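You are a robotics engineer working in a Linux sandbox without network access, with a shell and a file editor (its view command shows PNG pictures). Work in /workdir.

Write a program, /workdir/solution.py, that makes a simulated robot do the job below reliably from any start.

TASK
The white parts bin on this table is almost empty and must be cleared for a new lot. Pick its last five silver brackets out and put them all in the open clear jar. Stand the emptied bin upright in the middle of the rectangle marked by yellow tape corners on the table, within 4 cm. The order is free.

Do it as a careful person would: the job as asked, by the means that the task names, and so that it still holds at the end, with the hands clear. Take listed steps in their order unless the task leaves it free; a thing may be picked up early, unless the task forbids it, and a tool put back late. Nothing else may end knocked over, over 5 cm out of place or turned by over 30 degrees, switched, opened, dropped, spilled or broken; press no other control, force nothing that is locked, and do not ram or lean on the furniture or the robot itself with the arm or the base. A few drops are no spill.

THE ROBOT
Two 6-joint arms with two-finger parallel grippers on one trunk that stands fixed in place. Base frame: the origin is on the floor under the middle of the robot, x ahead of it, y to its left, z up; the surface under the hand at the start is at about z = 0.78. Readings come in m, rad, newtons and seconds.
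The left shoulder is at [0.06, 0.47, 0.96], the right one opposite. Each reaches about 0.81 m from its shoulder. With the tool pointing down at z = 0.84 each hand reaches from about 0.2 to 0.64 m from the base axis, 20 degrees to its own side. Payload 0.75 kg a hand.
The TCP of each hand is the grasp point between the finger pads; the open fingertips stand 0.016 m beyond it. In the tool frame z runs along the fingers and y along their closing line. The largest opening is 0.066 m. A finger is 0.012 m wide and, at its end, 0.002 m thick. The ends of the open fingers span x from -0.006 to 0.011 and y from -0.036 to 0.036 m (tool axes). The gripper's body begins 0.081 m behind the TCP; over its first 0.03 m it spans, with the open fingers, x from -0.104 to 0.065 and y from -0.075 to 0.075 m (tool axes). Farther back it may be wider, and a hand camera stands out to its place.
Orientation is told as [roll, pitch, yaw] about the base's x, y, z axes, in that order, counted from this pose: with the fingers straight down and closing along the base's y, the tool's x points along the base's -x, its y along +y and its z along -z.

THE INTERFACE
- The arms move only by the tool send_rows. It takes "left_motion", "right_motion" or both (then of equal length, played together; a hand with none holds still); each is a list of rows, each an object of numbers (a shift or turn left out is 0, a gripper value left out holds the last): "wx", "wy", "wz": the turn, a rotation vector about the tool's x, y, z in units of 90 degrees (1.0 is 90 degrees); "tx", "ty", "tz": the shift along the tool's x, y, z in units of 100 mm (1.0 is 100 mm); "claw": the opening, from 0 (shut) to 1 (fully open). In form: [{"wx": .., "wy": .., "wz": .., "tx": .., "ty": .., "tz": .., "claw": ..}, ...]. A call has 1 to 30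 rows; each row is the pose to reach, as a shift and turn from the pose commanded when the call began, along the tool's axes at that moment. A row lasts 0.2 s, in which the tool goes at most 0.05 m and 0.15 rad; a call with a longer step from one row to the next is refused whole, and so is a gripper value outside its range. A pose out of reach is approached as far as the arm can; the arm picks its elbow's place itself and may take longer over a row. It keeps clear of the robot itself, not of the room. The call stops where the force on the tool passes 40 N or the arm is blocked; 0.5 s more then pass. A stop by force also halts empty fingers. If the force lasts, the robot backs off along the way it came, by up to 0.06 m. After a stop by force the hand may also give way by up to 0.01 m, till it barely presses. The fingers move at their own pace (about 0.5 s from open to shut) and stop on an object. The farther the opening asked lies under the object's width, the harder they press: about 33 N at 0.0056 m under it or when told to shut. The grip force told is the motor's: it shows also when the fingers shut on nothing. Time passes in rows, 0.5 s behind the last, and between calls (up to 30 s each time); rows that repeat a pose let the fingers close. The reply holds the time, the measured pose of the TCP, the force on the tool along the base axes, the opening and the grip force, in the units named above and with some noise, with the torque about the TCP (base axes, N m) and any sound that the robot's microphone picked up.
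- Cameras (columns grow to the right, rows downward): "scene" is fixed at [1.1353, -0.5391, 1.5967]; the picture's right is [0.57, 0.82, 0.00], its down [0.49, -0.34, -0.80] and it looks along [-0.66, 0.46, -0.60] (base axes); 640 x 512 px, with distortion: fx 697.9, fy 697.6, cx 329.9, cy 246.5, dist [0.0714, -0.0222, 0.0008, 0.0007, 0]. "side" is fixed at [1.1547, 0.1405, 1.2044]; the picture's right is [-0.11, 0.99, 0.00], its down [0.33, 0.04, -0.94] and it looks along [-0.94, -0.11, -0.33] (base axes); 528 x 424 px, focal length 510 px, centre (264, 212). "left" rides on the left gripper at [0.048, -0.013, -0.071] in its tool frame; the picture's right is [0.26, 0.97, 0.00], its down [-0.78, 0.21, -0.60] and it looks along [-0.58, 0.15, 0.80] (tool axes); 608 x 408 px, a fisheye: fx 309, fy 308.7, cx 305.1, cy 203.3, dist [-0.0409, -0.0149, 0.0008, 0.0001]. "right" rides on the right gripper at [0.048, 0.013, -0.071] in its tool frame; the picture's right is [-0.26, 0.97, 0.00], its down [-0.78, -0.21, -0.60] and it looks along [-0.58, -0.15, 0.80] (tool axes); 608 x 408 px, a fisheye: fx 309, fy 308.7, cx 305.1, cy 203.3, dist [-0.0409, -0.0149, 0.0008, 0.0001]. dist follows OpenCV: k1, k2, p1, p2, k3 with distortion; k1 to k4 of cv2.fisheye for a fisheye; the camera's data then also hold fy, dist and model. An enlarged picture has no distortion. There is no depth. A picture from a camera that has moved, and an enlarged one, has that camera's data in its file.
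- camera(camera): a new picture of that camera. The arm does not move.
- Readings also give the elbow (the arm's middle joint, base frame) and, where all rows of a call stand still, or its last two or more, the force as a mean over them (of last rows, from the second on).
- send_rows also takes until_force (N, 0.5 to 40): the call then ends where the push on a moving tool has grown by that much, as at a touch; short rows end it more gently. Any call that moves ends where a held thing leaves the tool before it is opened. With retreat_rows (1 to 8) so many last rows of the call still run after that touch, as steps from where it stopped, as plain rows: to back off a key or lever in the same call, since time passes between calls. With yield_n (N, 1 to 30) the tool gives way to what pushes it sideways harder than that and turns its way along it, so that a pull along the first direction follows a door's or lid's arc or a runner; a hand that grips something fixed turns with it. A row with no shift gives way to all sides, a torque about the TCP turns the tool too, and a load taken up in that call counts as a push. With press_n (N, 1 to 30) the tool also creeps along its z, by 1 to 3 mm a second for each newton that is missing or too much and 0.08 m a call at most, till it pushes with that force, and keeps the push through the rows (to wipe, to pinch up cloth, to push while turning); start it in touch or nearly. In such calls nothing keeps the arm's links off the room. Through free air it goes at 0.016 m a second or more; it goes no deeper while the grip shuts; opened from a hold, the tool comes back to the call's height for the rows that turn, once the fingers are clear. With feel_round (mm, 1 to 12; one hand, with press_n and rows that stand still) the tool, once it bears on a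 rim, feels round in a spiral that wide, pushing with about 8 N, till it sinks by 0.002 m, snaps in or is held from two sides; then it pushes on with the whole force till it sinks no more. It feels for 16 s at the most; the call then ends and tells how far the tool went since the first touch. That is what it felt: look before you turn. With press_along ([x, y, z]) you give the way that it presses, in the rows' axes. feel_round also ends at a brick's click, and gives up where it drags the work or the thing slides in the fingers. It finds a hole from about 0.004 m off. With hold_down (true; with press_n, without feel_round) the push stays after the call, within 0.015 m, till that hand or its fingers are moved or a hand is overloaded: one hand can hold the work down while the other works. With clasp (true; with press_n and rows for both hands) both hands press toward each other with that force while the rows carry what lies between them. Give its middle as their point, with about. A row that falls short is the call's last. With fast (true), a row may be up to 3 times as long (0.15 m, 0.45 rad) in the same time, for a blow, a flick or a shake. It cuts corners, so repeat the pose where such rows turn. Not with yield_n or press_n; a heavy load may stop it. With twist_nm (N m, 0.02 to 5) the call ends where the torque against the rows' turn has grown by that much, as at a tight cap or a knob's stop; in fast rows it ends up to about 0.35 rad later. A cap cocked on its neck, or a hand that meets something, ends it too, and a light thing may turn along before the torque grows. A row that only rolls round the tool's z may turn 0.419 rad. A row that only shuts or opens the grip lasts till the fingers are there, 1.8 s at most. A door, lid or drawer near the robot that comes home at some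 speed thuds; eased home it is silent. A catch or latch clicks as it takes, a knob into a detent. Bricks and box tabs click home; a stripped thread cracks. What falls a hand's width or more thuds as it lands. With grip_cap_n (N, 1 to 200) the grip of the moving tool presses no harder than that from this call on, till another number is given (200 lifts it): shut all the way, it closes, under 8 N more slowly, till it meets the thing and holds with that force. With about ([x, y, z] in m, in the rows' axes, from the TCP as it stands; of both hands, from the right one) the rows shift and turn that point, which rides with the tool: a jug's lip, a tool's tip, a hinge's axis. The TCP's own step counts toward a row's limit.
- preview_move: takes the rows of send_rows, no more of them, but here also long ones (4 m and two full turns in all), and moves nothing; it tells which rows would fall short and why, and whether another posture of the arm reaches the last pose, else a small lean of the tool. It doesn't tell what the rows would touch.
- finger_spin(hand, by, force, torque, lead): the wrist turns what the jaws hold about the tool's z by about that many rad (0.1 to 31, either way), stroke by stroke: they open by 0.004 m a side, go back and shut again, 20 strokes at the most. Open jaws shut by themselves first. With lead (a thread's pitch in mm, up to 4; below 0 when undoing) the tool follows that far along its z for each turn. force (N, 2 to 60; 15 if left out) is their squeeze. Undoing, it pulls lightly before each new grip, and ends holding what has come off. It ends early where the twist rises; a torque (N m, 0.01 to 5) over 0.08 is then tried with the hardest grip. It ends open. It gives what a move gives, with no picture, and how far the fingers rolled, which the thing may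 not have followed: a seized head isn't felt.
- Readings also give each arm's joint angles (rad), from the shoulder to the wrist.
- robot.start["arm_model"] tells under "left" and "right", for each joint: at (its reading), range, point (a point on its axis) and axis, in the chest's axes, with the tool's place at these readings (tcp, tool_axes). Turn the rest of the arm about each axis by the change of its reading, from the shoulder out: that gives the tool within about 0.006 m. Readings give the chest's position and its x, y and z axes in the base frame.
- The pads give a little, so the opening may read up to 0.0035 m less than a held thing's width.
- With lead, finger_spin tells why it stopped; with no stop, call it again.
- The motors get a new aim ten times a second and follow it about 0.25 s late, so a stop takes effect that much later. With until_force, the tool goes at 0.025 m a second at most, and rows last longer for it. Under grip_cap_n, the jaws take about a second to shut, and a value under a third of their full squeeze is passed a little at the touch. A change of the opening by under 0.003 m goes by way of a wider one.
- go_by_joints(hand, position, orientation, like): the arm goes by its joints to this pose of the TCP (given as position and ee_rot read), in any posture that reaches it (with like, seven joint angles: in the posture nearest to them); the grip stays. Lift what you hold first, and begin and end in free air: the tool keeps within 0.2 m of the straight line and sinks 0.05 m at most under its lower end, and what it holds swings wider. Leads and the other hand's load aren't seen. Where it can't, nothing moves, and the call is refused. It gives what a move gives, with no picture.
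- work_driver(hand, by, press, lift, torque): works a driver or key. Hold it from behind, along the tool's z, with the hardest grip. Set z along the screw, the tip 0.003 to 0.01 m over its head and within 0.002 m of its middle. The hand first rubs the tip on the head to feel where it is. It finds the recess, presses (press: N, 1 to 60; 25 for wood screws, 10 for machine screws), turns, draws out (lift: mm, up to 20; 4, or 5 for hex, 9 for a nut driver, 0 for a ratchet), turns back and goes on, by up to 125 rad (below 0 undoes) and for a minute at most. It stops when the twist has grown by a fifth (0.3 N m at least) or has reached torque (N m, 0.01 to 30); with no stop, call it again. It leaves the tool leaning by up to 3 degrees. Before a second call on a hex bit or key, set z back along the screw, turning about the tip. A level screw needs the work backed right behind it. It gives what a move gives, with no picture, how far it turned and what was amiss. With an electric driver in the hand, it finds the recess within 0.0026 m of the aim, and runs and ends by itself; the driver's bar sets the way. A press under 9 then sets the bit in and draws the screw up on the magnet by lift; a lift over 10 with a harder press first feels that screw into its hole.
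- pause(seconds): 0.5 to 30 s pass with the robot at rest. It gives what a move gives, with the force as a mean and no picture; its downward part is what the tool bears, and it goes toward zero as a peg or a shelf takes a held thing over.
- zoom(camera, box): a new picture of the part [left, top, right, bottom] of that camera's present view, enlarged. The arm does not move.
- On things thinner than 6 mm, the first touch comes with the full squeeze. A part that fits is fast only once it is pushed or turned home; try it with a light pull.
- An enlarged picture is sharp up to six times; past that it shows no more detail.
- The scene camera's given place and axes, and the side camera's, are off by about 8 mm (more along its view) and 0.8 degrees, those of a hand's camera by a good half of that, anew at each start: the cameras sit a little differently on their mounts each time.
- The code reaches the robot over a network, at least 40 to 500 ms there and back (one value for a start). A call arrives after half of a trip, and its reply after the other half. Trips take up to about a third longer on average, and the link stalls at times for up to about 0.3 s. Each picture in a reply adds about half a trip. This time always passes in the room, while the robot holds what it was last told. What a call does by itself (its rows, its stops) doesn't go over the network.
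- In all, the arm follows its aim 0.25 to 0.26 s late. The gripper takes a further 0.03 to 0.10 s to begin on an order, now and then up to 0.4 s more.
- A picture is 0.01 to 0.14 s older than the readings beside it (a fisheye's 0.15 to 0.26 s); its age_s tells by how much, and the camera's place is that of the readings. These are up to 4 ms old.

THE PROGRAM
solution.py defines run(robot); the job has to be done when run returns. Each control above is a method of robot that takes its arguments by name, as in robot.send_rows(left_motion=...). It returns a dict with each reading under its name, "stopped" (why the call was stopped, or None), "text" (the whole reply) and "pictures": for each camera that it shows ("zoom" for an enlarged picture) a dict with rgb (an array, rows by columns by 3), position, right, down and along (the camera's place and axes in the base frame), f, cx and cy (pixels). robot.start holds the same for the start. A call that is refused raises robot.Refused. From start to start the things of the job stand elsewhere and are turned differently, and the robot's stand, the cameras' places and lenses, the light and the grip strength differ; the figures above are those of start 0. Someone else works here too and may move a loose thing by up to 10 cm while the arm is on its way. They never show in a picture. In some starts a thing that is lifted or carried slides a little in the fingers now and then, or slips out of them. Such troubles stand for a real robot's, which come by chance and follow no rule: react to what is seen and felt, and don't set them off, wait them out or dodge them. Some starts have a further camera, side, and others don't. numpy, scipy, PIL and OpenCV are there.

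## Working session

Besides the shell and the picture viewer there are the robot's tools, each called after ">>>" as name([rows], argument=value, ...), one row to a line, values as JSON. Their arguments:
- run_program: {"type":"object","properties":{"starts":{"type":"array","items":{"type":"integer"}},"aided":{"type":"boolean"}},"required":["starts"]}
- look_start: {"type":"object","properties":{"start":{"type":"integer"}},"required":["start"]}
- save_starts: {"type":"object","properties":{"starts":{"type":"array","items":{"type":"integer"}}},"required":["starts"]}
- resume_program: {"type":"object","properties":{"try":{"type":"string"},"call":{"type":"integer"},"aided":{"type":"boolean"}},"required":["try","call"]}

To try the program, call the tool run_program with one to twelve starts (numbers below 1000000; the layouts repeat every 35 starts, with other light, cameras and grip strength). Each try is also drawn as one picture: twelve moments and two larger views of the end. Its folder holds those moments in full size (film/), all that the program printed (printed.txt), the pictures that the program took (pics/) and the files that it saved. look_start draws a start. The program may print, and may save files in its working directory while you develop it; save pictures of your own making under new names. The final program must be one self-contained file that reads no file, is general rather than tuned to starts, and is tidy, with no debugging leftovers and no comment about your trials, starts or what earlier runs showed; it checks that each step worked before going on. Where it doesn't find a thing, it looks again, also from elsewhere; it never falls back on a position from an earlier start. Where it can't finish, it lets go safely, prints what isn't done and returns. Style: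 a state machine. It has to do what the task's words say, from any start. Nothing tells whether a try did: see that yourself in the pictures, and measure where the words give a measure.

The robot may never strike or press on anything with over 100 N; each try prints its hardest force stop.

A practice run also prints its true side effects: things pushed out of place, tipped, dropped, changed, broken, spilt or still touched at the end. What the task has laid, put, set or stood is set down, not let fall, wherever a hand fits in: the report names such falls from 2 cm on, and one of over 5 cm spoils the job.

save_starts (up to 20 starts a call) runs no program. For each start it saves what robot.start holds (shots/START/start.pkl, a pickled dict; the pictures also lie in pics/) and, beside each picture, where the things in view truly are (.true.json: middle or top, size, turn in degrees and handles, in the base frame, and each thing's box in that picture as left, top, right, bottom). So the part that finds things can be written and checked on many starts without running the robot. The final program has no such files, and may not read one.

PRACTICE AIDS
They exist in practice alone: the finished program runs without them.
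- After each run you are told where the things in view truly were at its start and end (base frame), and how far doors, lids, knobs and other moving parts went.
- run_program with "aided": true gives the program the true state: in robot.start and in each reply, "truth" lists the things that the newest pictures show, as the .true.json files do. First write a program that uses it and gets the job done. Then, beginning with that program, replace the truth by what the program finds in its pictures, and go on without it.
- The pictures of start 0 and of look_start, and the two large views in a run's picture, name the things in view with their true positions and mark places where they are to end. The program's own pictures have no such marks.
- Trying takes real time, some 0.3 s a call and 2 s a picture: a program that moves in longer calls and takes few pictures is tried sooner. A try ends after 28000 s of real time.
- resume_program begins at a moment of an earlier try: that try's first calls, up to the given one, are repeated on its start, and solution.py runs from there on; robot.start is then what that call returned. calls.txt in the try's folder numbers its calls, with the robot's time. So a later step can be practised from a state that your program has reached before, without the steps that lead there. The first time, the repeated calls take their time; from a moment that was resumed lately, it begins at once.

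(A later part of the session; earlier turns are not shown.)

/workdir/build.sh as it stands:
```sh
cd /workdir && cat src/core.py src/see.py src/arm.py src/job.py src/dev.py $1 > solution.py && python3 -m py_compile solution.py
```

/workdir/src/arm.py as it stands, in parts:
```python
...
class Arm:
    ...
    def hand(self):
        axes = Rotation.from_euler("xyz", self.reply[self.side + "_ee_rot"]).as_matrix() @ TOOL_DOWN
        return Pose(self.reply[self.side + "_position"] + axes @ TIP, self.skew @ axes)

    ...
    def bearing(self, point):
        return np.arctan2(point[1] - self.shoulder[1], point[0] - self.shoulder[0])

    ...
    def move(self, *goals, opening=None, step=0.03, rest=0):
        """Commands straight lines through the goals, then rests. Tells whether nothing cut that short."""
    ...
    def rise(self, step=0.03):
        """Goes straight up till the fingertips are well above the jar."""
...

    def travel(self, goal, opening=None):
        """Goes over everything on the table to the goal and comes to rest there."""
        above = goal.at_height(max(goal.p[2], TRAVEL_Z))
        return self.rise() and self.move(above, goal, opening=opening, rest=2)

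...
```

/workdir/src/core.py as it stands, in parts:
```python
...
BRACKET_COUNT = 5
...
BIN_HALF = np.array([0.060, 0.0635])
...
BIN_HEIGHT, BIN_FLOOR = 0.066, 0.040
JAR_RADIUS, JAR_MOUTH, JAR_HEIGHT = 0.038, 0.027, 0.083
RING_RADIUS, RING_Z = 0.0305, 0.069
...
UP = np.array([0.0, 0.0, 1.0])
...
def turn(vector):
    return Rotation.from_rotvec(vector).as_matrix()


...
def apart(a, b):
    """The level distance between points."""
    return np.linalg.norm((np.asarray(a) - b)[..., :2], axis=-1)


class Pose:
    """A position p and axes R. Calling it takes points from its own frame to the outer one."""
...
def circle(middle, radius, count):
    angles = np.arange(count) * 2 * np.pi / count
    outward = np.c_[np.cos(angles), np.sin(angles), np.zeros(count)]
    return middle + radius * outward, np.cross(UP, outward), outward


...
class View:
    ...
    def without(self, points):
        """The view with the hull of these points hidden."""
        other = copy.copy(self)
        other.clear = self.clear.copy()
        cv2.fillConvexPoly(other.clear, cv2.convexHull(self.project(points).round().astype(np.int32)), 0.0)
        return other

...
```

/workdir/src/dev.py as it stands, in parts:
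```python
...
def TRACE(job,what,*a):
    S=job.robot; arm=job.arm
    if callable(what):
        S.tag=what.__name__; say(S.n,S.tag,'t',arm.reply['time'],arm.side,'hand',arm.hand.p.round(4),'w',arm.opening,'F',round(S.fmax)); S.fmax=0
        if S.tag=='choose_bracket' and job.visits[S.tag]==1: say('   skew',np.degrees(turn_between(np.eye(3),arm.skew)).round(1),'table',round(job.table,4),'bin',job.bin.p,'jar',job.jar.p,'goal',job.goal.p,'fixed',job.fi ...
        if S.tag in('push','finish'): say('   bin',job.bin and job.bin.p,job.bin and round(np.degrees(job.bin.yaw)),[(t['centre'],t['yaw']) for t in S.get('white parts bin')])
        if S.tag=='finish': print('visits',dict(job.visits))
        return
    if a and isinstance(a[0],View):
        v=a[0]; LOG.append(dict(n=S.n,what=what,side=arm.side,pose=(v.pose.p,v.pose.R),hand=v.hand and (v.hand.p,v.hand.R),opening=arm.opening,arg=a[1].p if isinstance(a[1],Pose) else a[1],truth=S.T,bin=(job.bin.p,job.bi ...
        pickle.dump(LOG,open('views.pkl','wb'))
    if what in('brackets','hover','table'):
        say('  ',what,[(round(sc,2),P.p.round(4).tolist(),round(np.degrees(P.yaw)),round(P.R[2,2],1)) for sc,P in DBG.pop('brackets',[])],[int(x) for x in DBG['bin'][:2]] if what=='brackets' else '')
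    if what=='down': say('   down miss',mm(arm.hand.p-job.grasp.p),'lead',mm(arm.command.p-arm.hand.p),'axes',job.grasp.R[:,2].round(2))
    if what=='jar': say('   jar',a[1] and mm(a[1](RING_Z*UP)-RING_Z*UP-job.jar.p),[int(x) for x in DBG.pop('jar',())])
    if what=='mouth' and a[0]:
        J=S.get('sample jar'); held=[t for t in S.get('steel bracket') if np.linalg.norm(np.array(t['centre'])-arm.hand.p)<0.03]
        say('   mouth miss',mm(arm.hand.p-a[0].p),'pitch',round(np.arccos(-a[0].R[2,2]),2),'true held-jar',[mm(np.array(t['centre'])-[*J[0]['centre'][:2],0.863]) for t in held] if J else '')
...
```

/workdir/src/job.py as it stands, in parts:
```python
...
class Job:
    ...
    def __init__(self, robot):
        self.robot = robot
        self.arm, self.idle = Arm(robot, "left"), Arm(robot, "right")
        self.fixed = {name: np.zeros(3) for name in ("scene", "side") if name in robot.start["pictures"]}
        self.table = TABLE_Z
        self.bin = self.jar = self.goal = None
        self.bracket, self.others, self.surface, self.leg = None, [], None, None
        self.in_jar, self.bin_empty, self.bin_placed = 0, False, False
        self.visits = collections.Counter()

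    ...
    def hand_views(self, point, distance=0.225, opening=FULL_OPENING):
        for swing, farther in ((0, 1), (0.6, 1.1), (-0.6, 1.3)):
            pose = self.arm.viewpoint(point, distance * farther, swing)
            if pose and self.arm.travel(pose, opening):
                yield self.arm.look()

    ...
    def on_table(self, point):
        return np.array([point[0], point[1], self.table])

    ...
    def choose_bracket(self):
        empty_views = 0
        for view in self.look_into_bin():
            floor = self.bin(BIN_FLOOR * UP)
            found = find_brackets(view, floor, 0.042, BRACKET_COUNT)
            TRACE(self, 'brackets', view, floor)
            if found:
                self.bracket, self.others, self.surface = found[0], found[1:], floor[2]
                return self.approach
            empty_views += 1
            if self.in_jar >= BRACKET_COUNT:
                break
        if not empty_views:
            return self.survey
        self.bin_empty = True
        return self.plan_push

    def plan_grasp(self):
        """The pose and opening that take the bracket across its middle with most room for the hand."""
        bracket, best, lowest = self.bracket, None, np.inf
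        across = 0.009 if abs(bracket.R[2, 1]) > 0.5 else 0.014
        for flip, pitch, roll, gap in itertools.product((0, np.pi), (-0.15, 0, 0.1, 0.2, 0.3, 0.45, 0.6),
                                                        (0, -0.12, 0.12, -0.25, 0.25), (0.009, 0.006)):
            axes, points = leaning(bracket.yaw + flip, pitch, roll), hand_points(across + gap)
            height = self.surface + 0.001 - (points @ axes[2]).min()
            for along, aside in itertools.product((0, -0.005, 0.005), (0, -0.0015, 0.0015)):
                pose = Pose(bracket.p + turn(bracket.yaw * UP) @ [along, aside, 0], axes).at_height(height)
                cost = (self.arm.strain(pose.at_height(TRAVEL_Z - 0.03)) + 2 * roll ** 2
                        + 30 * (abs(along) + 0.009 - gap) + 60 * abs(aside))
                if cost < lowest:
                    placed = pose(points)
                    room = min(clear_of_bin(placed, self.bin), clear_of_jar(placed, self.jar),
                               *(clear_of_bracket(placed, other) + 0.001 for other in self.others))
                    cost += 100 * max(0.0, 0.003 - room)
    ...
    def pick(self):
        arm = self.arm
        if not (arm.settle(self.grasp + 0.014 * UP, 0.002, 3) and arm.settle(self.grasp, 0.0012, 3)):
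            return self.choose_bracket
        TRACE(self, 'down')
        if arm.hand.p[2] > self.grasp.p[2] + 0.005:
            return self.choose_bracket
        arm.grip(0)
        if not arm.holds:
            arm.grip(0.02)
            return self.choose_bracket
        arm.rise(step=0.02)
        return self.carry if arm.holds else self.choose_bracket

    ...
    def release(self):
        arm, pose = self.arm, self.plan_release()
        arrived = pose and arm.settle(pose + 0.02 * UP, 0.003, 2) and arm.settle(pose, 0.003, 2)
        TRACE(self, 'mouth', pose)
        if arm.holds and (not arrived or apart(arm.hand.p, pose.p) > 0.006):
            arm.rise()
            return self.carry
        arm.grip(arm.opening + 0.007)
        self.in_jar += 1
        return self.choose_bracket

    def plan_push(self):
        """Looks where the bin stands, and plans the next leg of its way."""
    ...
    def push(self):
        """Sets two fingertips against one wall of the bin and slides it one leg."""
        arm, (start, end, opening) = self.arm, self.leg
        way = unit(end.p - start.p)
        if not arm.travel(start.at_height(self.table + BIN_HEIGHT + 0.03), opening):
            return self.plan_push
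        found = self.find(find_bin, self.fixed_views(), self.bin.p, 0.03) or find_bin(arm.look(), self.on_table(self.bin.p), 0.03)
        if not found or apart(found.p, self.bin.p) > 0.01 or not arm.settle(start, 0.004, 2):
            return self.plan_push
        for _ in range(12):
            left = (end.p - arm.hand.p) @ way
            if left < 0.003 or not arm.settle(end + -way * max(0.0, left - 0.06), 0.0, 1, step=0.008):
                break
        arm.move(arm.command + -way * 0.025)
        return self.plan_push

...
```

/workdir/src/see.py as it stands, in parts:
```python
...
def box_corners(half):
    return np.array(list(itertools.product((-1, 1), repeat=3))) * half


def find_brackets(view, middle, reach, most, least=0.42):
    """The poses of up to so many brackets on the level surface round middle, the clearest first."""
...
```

View /workdir/runs/012_start2/film.png

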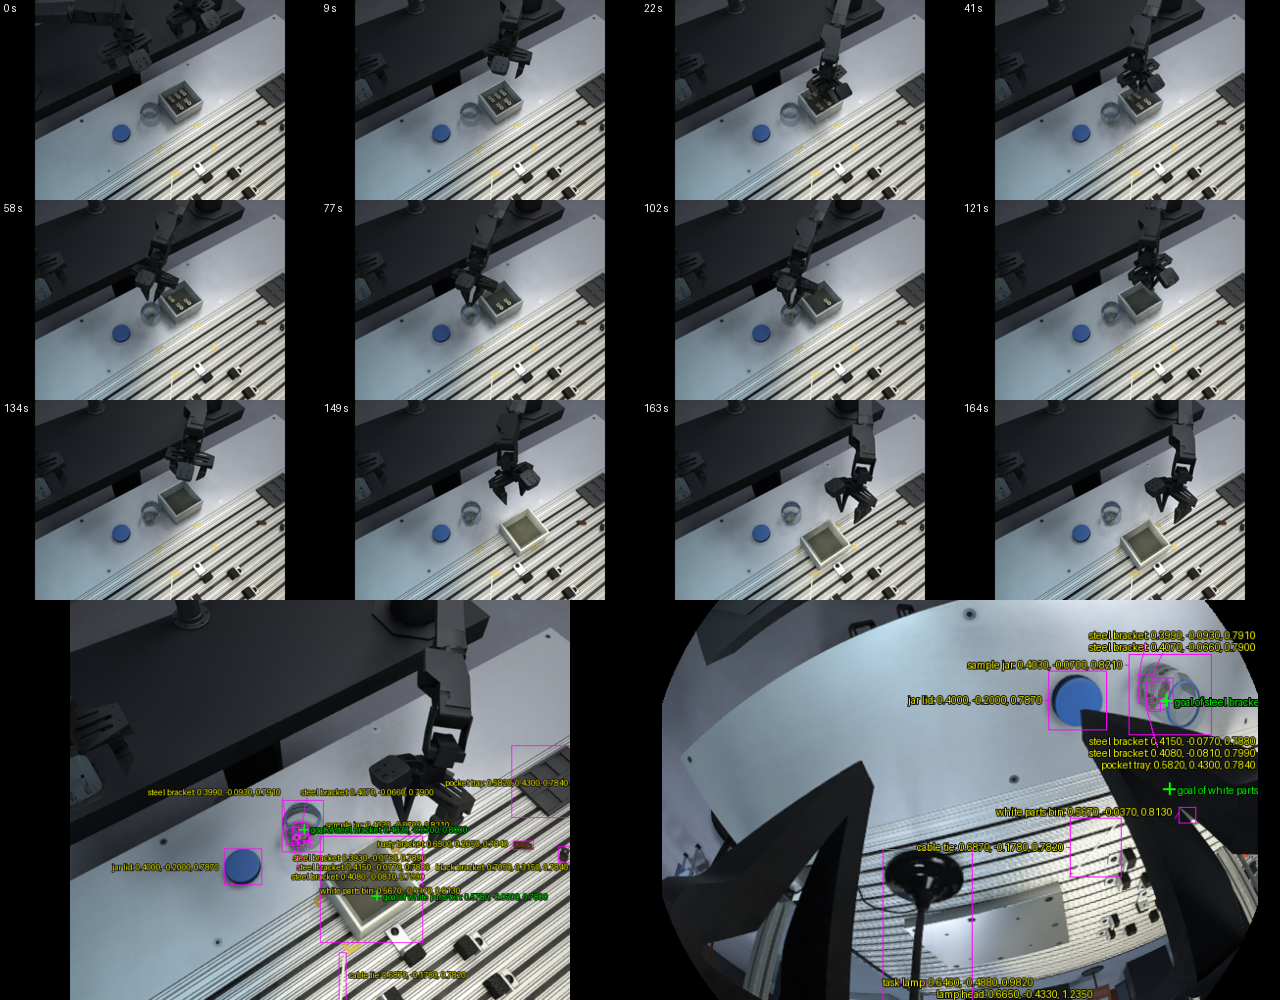

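```bash
cd /workdir && python3 - <<'EOF'
s=open('src/job.py').read()
s=s.replace("""        self.in_jar += 1
        return self.choose_bracket
""","""        self.in_jar += 1
        arm.withdraw(0.004 * turn(arm.bearing(arm.hand.p) * UP)[:, 0])
        return self.choose_bracket
""")
s=s.replace("""        arm.move(arm.command + -way * 0.025)
""","""        arm.withdraw(-0.03 * way)
""")
s=s.replace("""        self.bin_empty = True
        return self.plan_push
""","""        self.bin_empty = True
        return self.search_table

    def search_table(self):
        \"\"\"Looks for brackets that slipped out of the fingers, from where they were lost outward.\"\"\"
        if self.in_jar < BRACKET_COUNT:
            centre = self.on_table(self.lost_at if self.lost_at is not None else self.jar.p)
            spots = [centre + (x, y, 0) for x, y in itertools.product(np.arange(-2, 3) * 0.08, repeat=2)]
            for spot in sorted(spots, key=lambda spot: apart(spot, centre))[:13]:
                for view in itertools.islice(self.hand_views(spot), 1):
                    view = view.without(self.bin(box_corners([*BIN_HALF, BIN_HEIGHT / 2]) + BIN_HEIGHT / 2 * UP))
                    view = view.without(self.jar(np.vstack([circle(z * UP, JAR_RADIUS, 16)[0] for z in (0, RING_Z)])))
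                    found = find_brackets(view, spot, 0.05, 2, 0.5)
                    TRACE(self, 'table', view, spot)
                    if found:
                        self.bracket, self.others, self.surface = found[0], found[1:], self.table
                        return self.approach
        return self.finish if self.bin_placed else self.plan_push
""")
s=s.replace("""        if not arm.holds:
            return self.choose_bracket
        if not arrived:""","""        if not arm.holds:
            self.lost_at = arm.hand.p
            return self.choose_bracket
        if not arrived:""")
s=s.replace("self.bin = self.jar = self.goal = None","self.bin = self.jar = self.goal = self.lost_at = None")
open('src/job.py','w').write(s)
s=open('src/arm.py').read()
s=s.replace('''    def travel(self''','''    def withdraw(self, aside):
        """Leaves a thing upward and aside. A hand that starts to rise sags toward its shoulder."""
        self.move(Pose(self.hand.p + aside + 0.035 * UP, self.command.R), step=0.02)
        return self.rise()

    def travel(self''')
open('src/arm.py','w').write(s)
s=open('src/dev.py').read()
s=s.replace("round(P.R[2,2],1))","float(round(P.R[2,2],1)))").replace("P.p.round(4).tolist()","P.p[:2].round(4).tolist()")
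open('src/dev.py','w').write(s)
EOF
sh build.sh
```

```text
(no output)
```

>>> run_program(starts=[4,5,6,7,8,9], aided=true)

```text
start 4: the program ran to its end; ended at 167 s after 136 calls; force stops 0; side effects: none; picture: runs/013_start4/film.png
truly, at the start (base frame, m): steel bracket middle [0.398, 0.1, 0.824], turned 0.0 degrees; sample jar middle [0.406, -0.03, 0.821], turned -80.0 degrees; steel bracket middle [0.398, 0.127, 0.824], turned 0.0 degrees; steel bracket middle [0.398, 0.073, 0.824], turned 0.0 degrees; steel bracket middle [0.442, 0.118, 0.824], turned 0.0 degrees; steel bracket middle [0.442, 0.082, 0.824], turned 0.0 degrees; white parts bin middle [0.42, 0.1, 0.813], turned -90.0 degrees; yellow tape marks top [0.578, 0.02, 0.78], turned -90.0 degrees; jar lid middle [0.4, -0.15, 0.787], turned -90.0 degrees; rusty bracket middle [0.65, 0.315, 0.784], turned -127.0 degrees; pocket tray middle [0.582, 0.48, 0.784], turned -90.0 degrees
truly, at the end (base frame, m): steel bracket middle [0.407, -0.009, 0.789], turned 177.0 degrees; sample jar middle [0.406, -0.03, 0.821], turned -80.0 degrees; steel bracket middle [0.405, -0.038, 0.788], turned -48.0 degrees; steel bracket middle [0.425, -0.03, 0.791], turned -61.0 degrees; steel bracket middle [0.403, -0.034, 0.79], turned -35.0 degrees; steel bracket middle [0.401, -0.031, 0.792], turned -31.0 degrees; white parts bin middle [0.572, 0.019, 0.813], turned -90.0 degrees; yellow tape marks top [0.578, 0.02, 0.78], turned -90.0 degrees; rusty bracket middle [0.65, 0.315, 0.784], turned -127.0 degrees; black bracket middle [0.705, 0.365, 0.784], turned -65.0 degrees; cable tie middle [0.687, -0.128, 0.782], turned 140.0 degrees; jar lid middle [0.4, -0.15, 0.787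], turned -90.0 degrees; yellow zinc bracket middle [0.785, 0.37, 0.784], turned -20.0 degrees; pocket tray middle [0.582, 0.48, 0.784], turned -90.0 degrees; lamp head middle [0.665, -0.383, 1.235], turned to 45.0 degrees (shut -30.0, open 45.0); task lamp middle [0.646, -0.438, 0.982], turned -90.0 degrees
truly, parts that move: lamp head turns from -30 (shut) to 45 (open) degrees: 45 at the start, 45 to 45 on the way, 45 at the end; left cupboard right door turns from 0 (shut) to 100 (open) degrees: 0 at the start, 0 to 0 on the way, 0 at the end
  MOVED 20 pick tcp [0.4   0.12  0.837] bracket [0.399, 0.097, 0.824] 0/0 d3; bracket [0.399, 0.07, 0.824] 0/0 d3; bracket [0.443, 0.115, 0.824] 0/0 d3; bin [0.421, 0.097, 0.813] -90/0 d3
visits {'prepare': 1, 'survey': 1, 'choose_bracket': 7, 'approach': 6, 'pick': 5, 'carry': 5, 'release': 5, 'search_table': 1, 'plan_push': 3, 'push': 2, 'finish': 1}

start 5: the program ran to its end; ended at 191 s after 132 calls; force stops 0; side effects: none; picture: runs/013_start5/film.png
truly, at the start (base frame, m): steel bracket middle [0.398, 0.1, 0.824], turned 0.0 degrees; sample jar middle [0.405, -0.031, 0.821], turned 67.0 degrees; steel bracket middle [0.398, 0.127, 0.824], turned 0.0 degrees; steel bracket middle [0.398, 0.073, 0.824], turned 0.0 degrees; steel bracket middle [0.442, 0.118, 0.824], turned 0.0 degrees; steel bracket middle [0.442, 0.082, 0.824], turned 0.0 degrees; white parts bin middle [0.42, 0.1, 0.813], turned -90.0 degrees; yellow tape marks top [0.578, 0.02, 0.78], turned -90.0 degrees; jar lid middle [0.4, -0.15, 0.787], turned -90.0 degrees
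truly, at the end (base frame, m): steel bracket middle [0.408, -0.028, 0.796], turned -54.0 degrees; sample jar middle [0.405, -0.031, 0.821], turned 67.0 degrees; steel bracket middle [0.409, -0.031, 0.794], turned -60.0 degrees; steel bracket middle [0.412, -0.041, 0.789], turned -76.0 degrees; steel bracket middle [0.392, -0.039, 0.789], turned -116.0 degrees; steel bracket middle [0.399, -0.015, 0.794], turned -65.0 degrees; white parts bin middle [0.573, 0.025, 0.813], turned -89.0 degrees; yellow tape marks top [0.578, 0.02, 0.78], turned -90.0 degrees; rusty bracket middle [0.65, 0.315, 0.784], turned -127.0 degrees; black bracket middle [0.705, 0.365, 0.784], turned -65.0 degrees; cable tie middle [0.687, -0.128, 0.782], turned 140.0 degrees; jar lid middle [0.4, -0.15, 0.787], turned -90.0 degrees; pocket tray middle [0.582, 0.48, 0.784], turned -90.0 degrees; lamp button middle [0.596, -0.426, 0.802], slid to -0.0 (shut 0.0, open 0.002); task lamp middle [0.646, -0.438, 0.982], turned -90.0 degrees; pass tray middle [0.7, 0.515, 0.794], turned -87.0 degrees
truly, parts that move: lamp button slides from 0 (shut) to 2 (open) mm: -0 at the start, -0 to -0 on the way, -0 at the end; lamp head turns from -30 (shut) to 45 (open) degrees: 45 at the start, 45 to 45 on the way, 45 at the end; left cupboard right door turns from 0 (shut) to 100 (open) degrees: 0 at the start, 0 to 0 on the way, 0 at the end
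visits {'prepare': 1, 'survey': 1, 'choose_bracket': 6, 'approach': 5, 'pick': 5, 'carry': 5, 'release': 5, 'search_table': 1, 'plan_push': 3, 'push': 2, 'finish': 1}

start 6: the program ran to its end; ended at 196 s after 133 calls; force stops 0; side effects: none; picture: runs/013_start6/film.png
truly, at the start (base frame, m): steel bracket middle [0.398, 0.05, 0.824], turned 0.0 degrees; sample jar middle [0.4, -0.074, 0.821], turned -73.0 degrees; steel bracket middle [0.398, 0.077, 0.824], turned 0.0 degrees; steel bracket middle [0.398, 0.023, 0.824], turned 0.0 degrees; steel bracket middle [0.442, 0.068, 0.824], turned 0.0 degrees; steel bracket middle [0.442, 0.032, 0.824], turned 0.0 degrees; white parts bin middle [0.42, 0.05, 0.813], turned -90.0 degrees; yellow tape marks top [0.578, -0.03, 0.78], turned -90.0 degrees; jar lid middle [0.4, -0.2, 0.787], turned -90.0 degrees
truly, at the end (base frame, m): steel bracket middle [0.384, -0.062, 0.789], turned -62.0 degrees; sample jar middle [0.393, -0.072, 0.821], turned -77.0 degrees; steel bracket middle [0.391, -0.073, 0.797], turned -59.0 degrees; steel bracket middle [0.397, -0.077, 0.794], turned -71.0 degrees; white parts bin middle [0.574, -0.034, 0.813], turned -90.0 degrees; yellow tape marks top [0.578, -0.03, 0.78], turned -90.0 degrees; rusty bracket middle [0.65, 0.265, 0.784], turned -127.0 degrees; black bracket middle [0.705, 0.315, 0.784], turned -65.0 degrees; jar lid middle [0.4, -0.2, 0.787], turned -90.0 degrees; cable tie middle [0.687, -0.178, 0.782], turned 140.0 degrees; yellow zinc bracket middle [0.785, 0.32, 0.784], turned -20.0 degrees; pocket tray middle [0.582, 0.43, 0.784], turned -90.0 degrees; lamp button middle [0.596, -0.476, 0.802], slid to -0.0 (shut 0.0, open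 0.002); lamp head middle [0.665, -0.433, 1.235], turned to 45.0 degrees (shut -30.0, open 45.0); task lamp middle [0.646, -0.488, 0.982], turned -90.0 degrees; pass tray middle [0.7, 0.465, 0.794], turned -87.0 degrees
truly, parts that move: lamp button slides from 0 (shut) to 2 (open) mm: -0 at the start, -0 to -0 on the way, -0 at the end; lamp head turns from -30 (shut) to 45 (open) degrees: 45 at the start, 45 to 45 on the way, 45 at the end; left cupboard right door turns from 0 (shut) to 100 (open) degrees: 0 at the start, 0 to 0 on the way, 0 at the end
visits {'prepare': 1, 'survey': 1, 'choose_bracket': 6, 'approach': 5, 'pick': 5, 'carry': 5, 'release': 5, 'search_table': 1, 'plan_push': 3, 'push': 2, 'finish': 1}

start 7: the program ran to its end; ended at 153 s after 129 calls; force stops 0; side effects: none; picture: runs/013_start7/film.png
truly, at the start (base frame, m): steel bracket middle [0.398, 0.1, 0.824], turned 0.0 degrees; sample jar middle [0.399, -0.027, 0.821], turned -78.0 degrees; steel bracket middle [0.398, 0.127, 0.824], turned 0.0 degrees; steel bracket middle [0.398, 0.073, 0.824], turned 0.0 degrees; steel bracket middle [0.442, 0.118, 0.824], turned 0.0 degrees; steel bracket middle [0.442, 0.082, 0.824], turned 0.0 degrees; white parts bin middle [0.42, 0.1, 0.813], turned -90.0 degrees; yellow tape marks top [0.578, 0.02, 0.78], turned -90.0 degrees; jar lid middle [0.4, -0.15, 0.787], turned -90.0 degrees; rusty bracket middle [0.65, 0.315, 0.784], turned -127.0 degrees; pocket tray middle [0.582, 0.48, 0.784], turned -90.0 degrees
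truly, at the end (base frame, m): steel bracket middle [0.4, -0.027, 0.788], turned -56.0 degrees; sample jar middle [0.399, -0.027, 0.821], turned -78.0 degrees; steel bracket middle [0.397, -0.026, 0.79], turned -56.0 degrees; steel bracket middle [0.394, -0.021, 0.792], turned -63.0 degrees; steel bracket middle [0.408, -0.041, 0.798], turned -68.0 degrees; steel bracket middle [0.396, -0.01, 0.794], turned -11.0 degrees; white parts bin middle [0.575, 0.011, 0.813], turned -92.0 degrees; yellow tape marks top [0.578, 0.02, 0.78], turned -90.0 degrees; rusty bracket middle [0.65, 0.315, 0.784], turned -127.0 degrees; black bracket middle [0.705, 0.365, 0.784], turned -65.0 degrees; cable tie middle [0.687, -0.128, 0.782], turned 140.0 degrees; jar lid middle [0.4, -0.15, 0.787], turned -90.0 degrees; pocket tray middle [0.582, 0.48, 0.784], turned -90.0 degrees; lamp head middle [0.665, -0.383, 1.235], turned to 45.0 degrees (shut -30.0, open 45.0); task lamp middle [0.646, -0.438, 0.982], turned -90.0 degrees; pass tray middle [0.7, 0.515, 0.794], turned -87.0 degrees
truly, parts that move: lamp head turns from -30 (shut) to 45 (open) degrees: 45 at the start, 45 to 45 on the way, 45 at the end; left cupboard right door turns from 0 (shut) to 100 (open) degrees: 0 at the start, 0 to 0 on the way, 0 at the end
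  MOVED 19 pick tcp [0.403 0.101 0.835] bracket [0.399, 0.07, 0.824] 1/0 d3; bracket [0.443, 0.115, 0.824] 0/0 d3; bin [0.421, 0.097, 0.813] -89/0 d3
  MOVED 76 pick tcp [0.446 0.116 0.835] bin [0.418, 0.095, 0.813] -91/0 d3
visits {'prepare': 1, 'survey': 1, 'choose_bracket': 6, 'approach': 5, 'pick': 5, 'carry': 5, 'release': 5, 'search_table': 1, 'plan_push': 3, 'push': 2, 'finish': 1}

start 8: the program ran to its end; ended at 618 s after 388 calls; force stops 29, the hardest at 40 N; side effects: none; picture: runs/013_start8/film.png
truly, at the start (base frame, m): steel bracket middle [0.398, 0.05, 0.824], turned 0.0 degrees; sample jar middle [0.395, -0.099, 0.821], turned -84.0 degrees; steel bracket middle [0.398, 0.077, 0.824], turned 0.0 degrees; steel bracket middle [0.398, 0.023, 0.824], turned 0.0 degrees; steel bracket middle [0.442, 0.068, 0.824], turned 0.0 degrees; steel bracket middle [0.442, 0.032, 0.824], turned 0.0 degrees; white parts bin middle [0.42, 0.05, 0.813], turned -90.0 degrees; yellow tape marks top [0.578, -0.03, 0.78], turned -90.0 degrees; jar lid middle [0.4, -0.2, 0.787], turned -90.0 degrees
truly, at the end (base frame, m): steel bracket middle [0.397, -0.094, 0.791], turned -71.0 degrees; sample jar middle [0.394, -0.095, 0.821], turned -88.0 degrees; steel bracket middle [0.404, -0.115, 0.791], turned -146.0 degrees; steel bracket middle [0.398, -0.108, 0.799], turned -57.0 degrees; steel bracket middle [0.401, -0.107, 0.797], turned -57.0 degrees; white parts bin middle [0.568, -0.011, 0.813], turned -34.0 degrees; yellow tape marks top [0.578, -0.03, 0.78], turned -90.0 degrees; rusty bracket middle [0.65, 0.265, 0.784], turned -127.0 degrees; black bracket middle [0.705, 0.315, 0.784], turned -65.0 degrees; jar lid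 middle [0.4, -0.2, 0.787], turned -90.0 degrees; yellow zinc bracket middle [0.785, 0.32, 0.784], turned -20.0 degrees; cable tie middle [0.687, -0.178, 0.782], turned 140.0 degrees; pocket tray middle [0.582, 0.43, 0.784], turned -90.0 degrees; pass tray middle [0.7, 0.465, 0.794], turned -87.0 degrees; lamp button middle [0.596, -0.476, 0.802], slid to -0.0 (shut 0.0, open 0.002); lamp head middle [0.665, -0.433, 1.235], turned to 45.0 degrees (shut -30.0, open 45.0)
truly, parts that move: lamp button slides from 0 (shut) to 2 (open) mm: -0 at the start, -0 to -0 on the way, -0 at the end; lamp head turns from -30 (shut) to 45 (open) degrees: 45 at the start, 45 to 45 on the way, 45 at the end; left cupboard right door turns from 0 (shut) to 100 (open) degrees: 0 at the start, 0 to 0 on the way, 0 at the end
e readings are from after the ']
  !! 261 push tcp [0.558 0.061 0.811] ['stopped in row 4 (left hand): the force on the tool passed its limit at 40 N (the readings are from after the ']
  !! 271 push tcp [ 0.498 -0.012  0.819] ['stopped in row 3 (left hand): the force on the tool passed its limit at 40 N (the readings are from after the ']
  !! 279 push tcp [0.562 0.064 0.808] ['stopped in row 8 (left hand): the force on the tool passed its limit at 40 N (the readings are from after the ']
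  !! 288 push tcp [0.56  0.063 0.812] ['stopped in row 8 (left hand): the force on the tool passed its limit at 40 N (the readings are from after the ']
  !! 297 push tcp [0.56  0.063 0.811] ['stopped in row 8 (left hand): the force on the tool passed its limit at 40 N (the readings are from after the ']
  !! 306 push tcp [0.56  0.063 0.808] ['stopped in row 8 (left hand): the force on the tool passed its limit at 40 N (the readings are from after the ']
  !! 315 push tcp [0.559 0.062 0.811] ['stopped in row 8 (left hand): the force on the tool passed its limit at 40 N (the readings are from after the ']
  !! 324 push tcp [0.561 0.064 0.81 ] ['stopped in row 8 (left hand): the force on the tool passed its limit at 40 N (the readings are from after the ']
  !! 332 push tcp [0.562 0.067 0.808] ['stopped in row 8 (left hand): the force on the tool passed its limit at 40 N (the readings are from after the ']
  !! 341 push tcp [0.562 0.066 0.815] ['stopped in row 8 (left hand): the force on the tool passed its limit at 40 N (the readings are from after the ']
  !! 350 push tcp [0.562 0.066 0.809] ['stopped in row 8 (left hand): the force on the tool passed its limit at 40 N (the readings are from after the ']
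  !! 359 push tcp [0.56  0.063 0.811] ['stopped in row 8 (left hand): the force on the tool passed its limit at 40 N (the readings are from after the ']
  !! 368 push tcp [0.561 0.066 0.81 ] ['stopped in row 8 (left hand): the force on the tool passed its limit at 40 N (the readings are from after the ']
  !! 377 push tcp [0.56  0.065 0.812] ['stopped in row 8 (left hand): the force on the tool passed its limit at 40 N (the readings are from after the ']
  !! 386 push tcp [0.562 0.067 0.811] ['stopped in row 8 (left hand): the force on the tool passed its limit at 40 N (the readings are from after the ']
visits {'prepare': 1, 'survey': 1, 'choose_bracket': 6, 'approach': 5, 'pick': 5, 'carry': 5, 'release': 5, 'search_table': 1, 'plan_push': 31, 'push': 30, 'finish': 1}

start 9: the program ran to its end; ended at 476 s after 398 calls; force stops 27, the hardest at 40 N; side effects: none; picture: runs/013_start9/film.png
truly, at the start (base frame, m): steel bracket middle [0.398, 0.05, 0.824], turned 0.0 degrees; sample jar middle [0.401, -0.095, 0.821], turned 134.0 degrees; steel bracket middle [0.398, 0.077, 0.824], turned 0.0 degrees; steel bracket middle [0.398, 0.023, 0.824], turned 0.0 degrees; steel bracket middle [0.442, 0.068, 0.824], turned 0.0 degrees; steel bracket middle [0.442, 0.032, 0.824], turned 0.0 degrees; white parts bin middle [0.42, 0.05, 0.813], turned -90.0 degrees; yellow tape marks top [0.578, -0.03, 0.78], turned -90.0 degrees; jar lid middle [0.4, -0.2, 0.787], turned -90.0 degrees; rusty bracket middle [0.65, 0.265, 0.784], turned -127.0 degrees; pocket tray middle [0.582, 0.43, 0.784], turned -90.0 degrees; black bracket middle [0.705, 0.315, 0.784], turned -65.0 degrees
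truly, at the end (base frame, m): steel bracket middle [0.408, -0.08, 0.8], turned -36.0 degrees; sample jar middle [0.402, -0.095, 0.821], turned 134.0 degrees; steel bracket middle [0.408, -0.087, 0.788], turned 61.0 degrees; steel bracket middle [0.38, -0.1, 0.789], turned -77.0 degrees; steel bracket middle [0.394, -0.11, 0.792], turned -68.0 degrees; steel bracket middle [0.41, -0.1, 0.79], turned -40.0 degrees; white parts bin middle [0.577, 0.035, 0.813], turned -85.0 degrees; yellow tape marks top [0.578, -0.03, 0.78], turned -90.0 degrees; rusty bracket middle [0.65, 0.265, 0.784], turned -127.0 degrees; black bracket middle [0.705, 0.315, 0.784], turned -65.0 degrees; yellow zinc bracket middle [0.785, 0.32, 0.784], turned -20.0 degrees; jar lid middle [0.4, -0.2, 0.787], turned -90.0 degrees; pocket tray middle [0.582, 0.43, 0.784], turned -90.0 degrees; cable tie middle [0.687, -0.178, 0.782], turned 140.0 degrees; pass tray middle [0.7, 0.465, 0.794], turned -87.0 degrees; reject tray middle [0.795, 0.465, 0.794], turned -92.0 degrees
truly, parts that move: lamp button slides from 0 (shut) to 2 (open) mm: -0 at the start, -0 to -0 on the way, -0 at the end; lamp head turns from -30 (shut) to 45 (open) degrees: 45 at the start, 45 to 45 on the way, 45 at the end; left cupboard right door turns from 0 (shut) to 100 (open) degrees: 0 at the start, 0 to 0 on the way, 0 at the end
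02 0.816] ['stopped in row 3 (left hand): the force on the tool passed its limit at 40 N (the readings are from after the ']
  !! 249 push tcp [0.595 0.103 0.815] ['stopped in row 2 (left hand): the force on the tool passed its limit at 40 N (the readings are from after the ']
  !! 259 push tcp [0.595 0.103 0.812] ['stopped in row 2 (left hand): the force on the tool passed its limit at 40 N (the readings are from after the ']
  !! 269 push tcp [0.595 0.103 0.811] ['stopped in row 2 (left hand): the force on the tool passed its limit at 40 N (the readings are from after the ']
  !! 279 push tcp [0.596 0.103 0.815] ['stopped in row 3 (left hand): the force on the tool passed its limit at 40 N (the readings are from after the ']
  !! 289 push tcp [0.597 0.103 0.811] ['stopped in row 3 (left hand): the force on the tool passed its limit at 40 N (the readings are from after the ']
  !! 299 push tcp [0.598 0.103 0.811] ['stopped in row 3 (left hand): the force on the tool passed its limit at 40 N (the readings are from after the ']
  !! 331 push tcp [0.591 0.102 0.813] ['stopped in row 3 (left hand): the force on the tool passed its limit at 40 N (the readings are from after the ']
  !! 341 push tcp [0.59  0.102 0.81 ] ['stopped in row 3 (left hand): the force on the tool passed its limit at 40 N (the readings are from after the ']
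  !! 351 push tcp [0.59  0.102 0.813] ['stopped in row 2 (left hand): the force on the tool passed its limit at 40 N (the readings are from after the ']
  !! 359 push tcp [0.59  0.102 0.813] ['stopped in row 8 (left hand): the force on the tool passed its limit at 40 N (the readings are from after the ']
  !! 369 push tcp [0.59  0.102 0.813] ['stopped in row 2 (left hand): the force on the tool passed its limit at 40 N (the readings are from after the ']
  !! 378 push tcp [0.592 0.102 0.812] ['stopped in row 2 (left hand): the force on the tool passed its limit at 40 N (the readings are from after the ']
  !! 388 push tcp [0.592 0.103 0.812] ['stopped in row 2 (left hand): the force on the tool passed its limit at 40 N (the readings are from after the ']
  !! 396 push tcp [0.592 0.102 0.812] ['stopped in row 8 (left hand): the force on the tool passed its limit at 40 N (the readings are from after the ']
visits {'prepare': 1, 'survey': 1, 'choose_bracket': 6, 'approach': 5, 'pick': 5, 'carry': 5, 'release': 5, 'search_table': 1, 'plan_push': 31, 'push': 30, 'finish': 1}
Not done: the bin is not known to stand between the tape marks.
```

```bash
cd /workdir; for n in 8 9; do echo == $n; grep -n -A22 -m1 "plan_push" runs/013_start$n/trace.txt | cut -c1-170; grep '!!' runs/013_start$n/printed.txt | head -5 | cut -c1-120; done; for n in 4 5 6 7; do echo == $n; grep -A8 -m1 "plan_push" runs/013_start$n/trace.txt | grep -v "^1.. push"| cut -c1-150; done
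```

```text
== 8
57:106 plan_push t 170.5 left hand [0.4024 0.0832 0.937 ] w 0.066 F 0
58-108 push t 170.5 left hand [0.4024 0.0832 0.937 ] w 0.066 F 0
59-   bin [0.4237 0.0518 0.7784] 0 [([0.42, 0.05, 0.813], -90.0)]
60-117 plan_push t 191.5 left hand [0.4797 0.0536 0.9057] w 0.0658 F 25
61-119 push t 191.5 left hand [0.4797 0.0536 0.9057] w 0.0658 F 0
62-   bin [0.5807 0.0495 0.7755] 0 [([0.576, 0.049, 0.813], -90.0)]
63-126 plan_push t 207.9 left hand [0.594  0.1329 0.9109] w 0.0656 F 35
64-128 push t 207.9 left hand [0.594  0.1329 0.9109] w 0.0656 F 0
65-   bin [0.5793 0.0372 0.7778] 4 [([0.574, 0.035, 0.813], -86.0)]
66-136 plan_push t 223.0 left hand [0.5923 0.1298 0.9095] w 0.0656 F 39
67-138 push t 223.0 left hand [0.5923 0.1298 0.9095] w 0.0656 F 0
68-   bin [0.5781 0.0354 0.7782] 6 [([0.572, 0.033, 0.813], -84.0)]
69-146 plan_push t 238.6 left hand [0.5937 0.13   0.9144] w 0.0658 F 37
70-148 push t 238.6 left hand [0.5937 0.13   0.9144] w 0.0658 F 0
71-   bin [0.5797 0.0362 0.7777] 5 [([0.574, 0.035, 0.813], -85.0)]
72-155 plan_push t 252.8 left hand [0.5918 0.1321 0.9094] w 0.0657 F 23
73-157 push t 252.8 left hand [0.5918 0.1321 0.9094] w 0.0657 F 0
74-   bin [0.5792 0.0357 0.7776] 5 [([0.573, 0.034, 0.813], -85.0)]
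75-165 plan_push t 267.7 left hand [0.5898 0.1305 0.91  ] w 0.0657 F 39
76-167 push t 267.7 left hand [0.5898 0.1305 0.91  ] w 0.0657 F 0
77-   bin [0.5795 0.0359 0.7775] 5 [([0.574, 0.034, 0.813], -85.0)]
78-175 plan_push t 282.4 left hand [0.5935 0.1326 0.9117] w 0.0657 F 39
79-177 push t 282.4 left hand [0.5935 0.1326 0.9117] w 0.0657 F 0
  !! 124 push tcp [0.592 0.106 0.814] ['stopped in row 4 (left hand): the force on the tool passed its limit at 40 N (th
  !! 134 push tcp [0.589 0.105 0.815] ['stopped in row 3 (left hand): the force on the tool passed its limit at 40 N (th
  !! 144 push tcp [0.591 0.105 0.813] ['stopped in row 3 (left hand): the force on the tool passed its limit at 40 N (th
  !! 153 push tcp [0.589 0.106 0.816] ['stopped in row 8 (left hand): the force on the tool passed its limit at 40 N (th
  !! 163 push tcp [0.589 0.106 0.813] ['stopped in row 2 (left hand): the force on the tool passed its limit at 40 N (th
== 9
57:107 plan_push t 130.2 left hand [0.4085 0.0712 0.9186] w 0.0655 F 0
58-109 push t 130.2 left hand [0.4085 0.0712 0.9186] w 0.0655 F 0
59-   bin [0.4232 0.0487 0.779 ] -1 [([0.42, 0.051, 0.813], -90.0)]
60-118 plan_push t 146.8 left hand [0.4804 0.0504 0.9071] w 0.0655 F 23
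61-120 push t 146.8 left hand [0.4804 0.0504 0.9071] w 0.0655 F 0
62-   bin [0.5813 0.048  0.7775] 0 [([0.576, 0.051, 0.813], -90.0)]
63-128 plan_push t 160.8 left hand [0.5946 0.1305 0.9112] w 0.0655 F 31
64-130 push t 160.8 left hand [0.5946 0.1305 0.9112] w 0.0655 F 0
65-   bin [0.5802 0.0335 0.7789] 4 [([0.575, 0.036, 0.813], -86.0)]
66-137 plan_push t 171.8 left hand [0.5922 0.1285 0.9102] w 0.0655 F 22
67-139 push t 171.8 left hand [0.5922 0.1285 0.9102] w 0.0655 F 0
68-   bin [0.5789 0.0318 0.7791] 5 [([0.573, 0.034, 0.813], -84.0)]
69-146 plan_push t 182.2 left hand [0.5932 0.1281 0.9128] w 0.0655 F 21
70-148 push t 182.2 left hand [0.5932 0.1281 0.9128] w 0.0655 F 0
71-   bin [0.5799 0.0325 0.7788] 4 [([0.574, 0.035, 0.813], -85.0)]
72-156 plan_push t 193.1 left hand [0.5918 0.1291 0.912 ] w 0.0655 F 39
73-158 push t 193.1 left hand [0.5918 0.1291 0.912 ] w 0.0655 F 0
74-   bin [0.5805 0.0323 0.7786] 5 [([0.575, 0.035, 0.813], -85.0)]
75-166 plan_push t 204.2 left hand [0.5948 0.129  0.9104] w 0.0651 F 40
76-168 push t 204.2 left hand [0.5948 0.129  0.9104] w 0.0651 F 0
77-   bin [0.5807 0.0323 0.7788] 5 [([0.575, 0.035, 0.813], -85.0)]
78-174 plan_push t 214.2 left hand [0.5957 0.1296 0.9105] w 0.0651 F 22
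79-176 push t 214.2 left hand [0.5957 0.1296 0.9105] w 0.0651 F 0
  !! 126 push tcp [0.592 0.103 0.815] ['stopped in row 4 (left hand): the force on the tool passed its limit at 40 N (th
  !! 135 push tcp [0.588 0.102 0.814] ['stopped in row 8 (left hand): the force on the tool passed its limit at 40 N (th
  !! 144 push tcp [0.591 0.102 0.817] ['stopped in row 8 (left hand): the force on the tool passed its limit at 40 N (th
  !! 154 push tcp [0.591 0.103 0.818] ['stopped in row 2 (left hand): the force on the tool passed its limit at 40 N (th
  !! 164 push tcp [0.591 0.103 0.814] ['stopped in row 2 (left hand): the force on the tool passed its limit at 40 N (th
== 4
113 plan_push t 135.3 left hand [0.401  0.1027 0.9329] w 0.0655 F 0
   bin [0.4138 0.0897 0.7722] 1 [([0.421, 0.097, 0.813], -90.0)]
124 plan_push t 151.1 left hand [0.4711 0.0935 0.9098] w 0.0655 F 20
   bin [0.5631 0.0932 0.7712] 2 [([0.572, 0.098, 0.813], -89.0)]
134 plan_push t 165.7 left hand [0.5601 0.1126 0.9056] w 0.0655 F 24
136 finish t 165.7 left hand [0.5601 0.1126 0.9056] w 0.0655 F 0
   bin [0.564  0.0137 0.7713] 1 [([0.572, 0.019, 0.813], -90.0)]
== 5
109 plan_push t 154.7 left hand [0.4076 0.1172 0.9353] w 0.0656 F 0
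   bin [0.4224 0.1034 0.7779] 1 [([0.42, 0.1, 0.813], -90.0)]
120 plan_push t 172.8 left hand [0.4803 0.1045 0.9098] w 0.0656 F 21
   bin [0.5757 0.1057 0.7789] 1 [([0.572, 0.099, 0.813], -90.0)]
129 plan_push t 188.4 left hand [0.5734 0.1199 0.9057] w 0.0656 F 24
132 finish t 188.4 left hand [0.5734 0.1199 0.9057] w 0.0656 F 0
   bin [0.5772 0.0301 0.7772] 2 [([0.573, 0.025, 0.813], -89.0)]
== 6
108 plan_push t 157.3 left hand [0.4002 0.0766 0.9276] w 0.0662 F 0
   bin [0.4191 0.0469 0.7815] 0 [([0.42, 0.049, 0.813], -90.0)]
119 plan_push t 177.1 left hand [0.475  0.0467 0.9069] w 0.0662 F 25
   bin [0.5755 0.0471 0.7849] 0 [([0.574, 0.048, 0.813], -90.0)]
130 plan_push t 194.3 left hand [0.5728 0.0647 0.9025] w 0.0662 F 29
133 finish t 194.3 left hand [0.5728 0.0647 0.9025] w 0.0662 F 0
   bin [ 0.5751 -0.0374  0.7826] 0 [([0.574, -0.034, 0.813], -90.0)]
== 7
107 plan_push t 123.7 left hand [0.3972 0.1061 0.9268] w 0.0655 F 0
   bin [0.4202 0.0948 0.7785] -1 [([0.418, 0.095, 0.813], -91.0)]
117 plan_push t 138.6 left hand [0.48   0.0978 0.907 ] w 0.0655 F 25
   bin [0.5822 0.0861 0.7788] -3 [([0.578, 0.088, 0.813], -92.0)]
126 plan_push t 151.7 left hand [0.5789 0.1124 0.9026] w 0.0655 F 28
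129 finish t 151.7 left hand [0.5789 0.1124 0.9026] w 0.0655 F 0
   bin [0.5789 0.0078 0.7791] -3 [([0.575, 0.011, 0.813], -92.0)]
```

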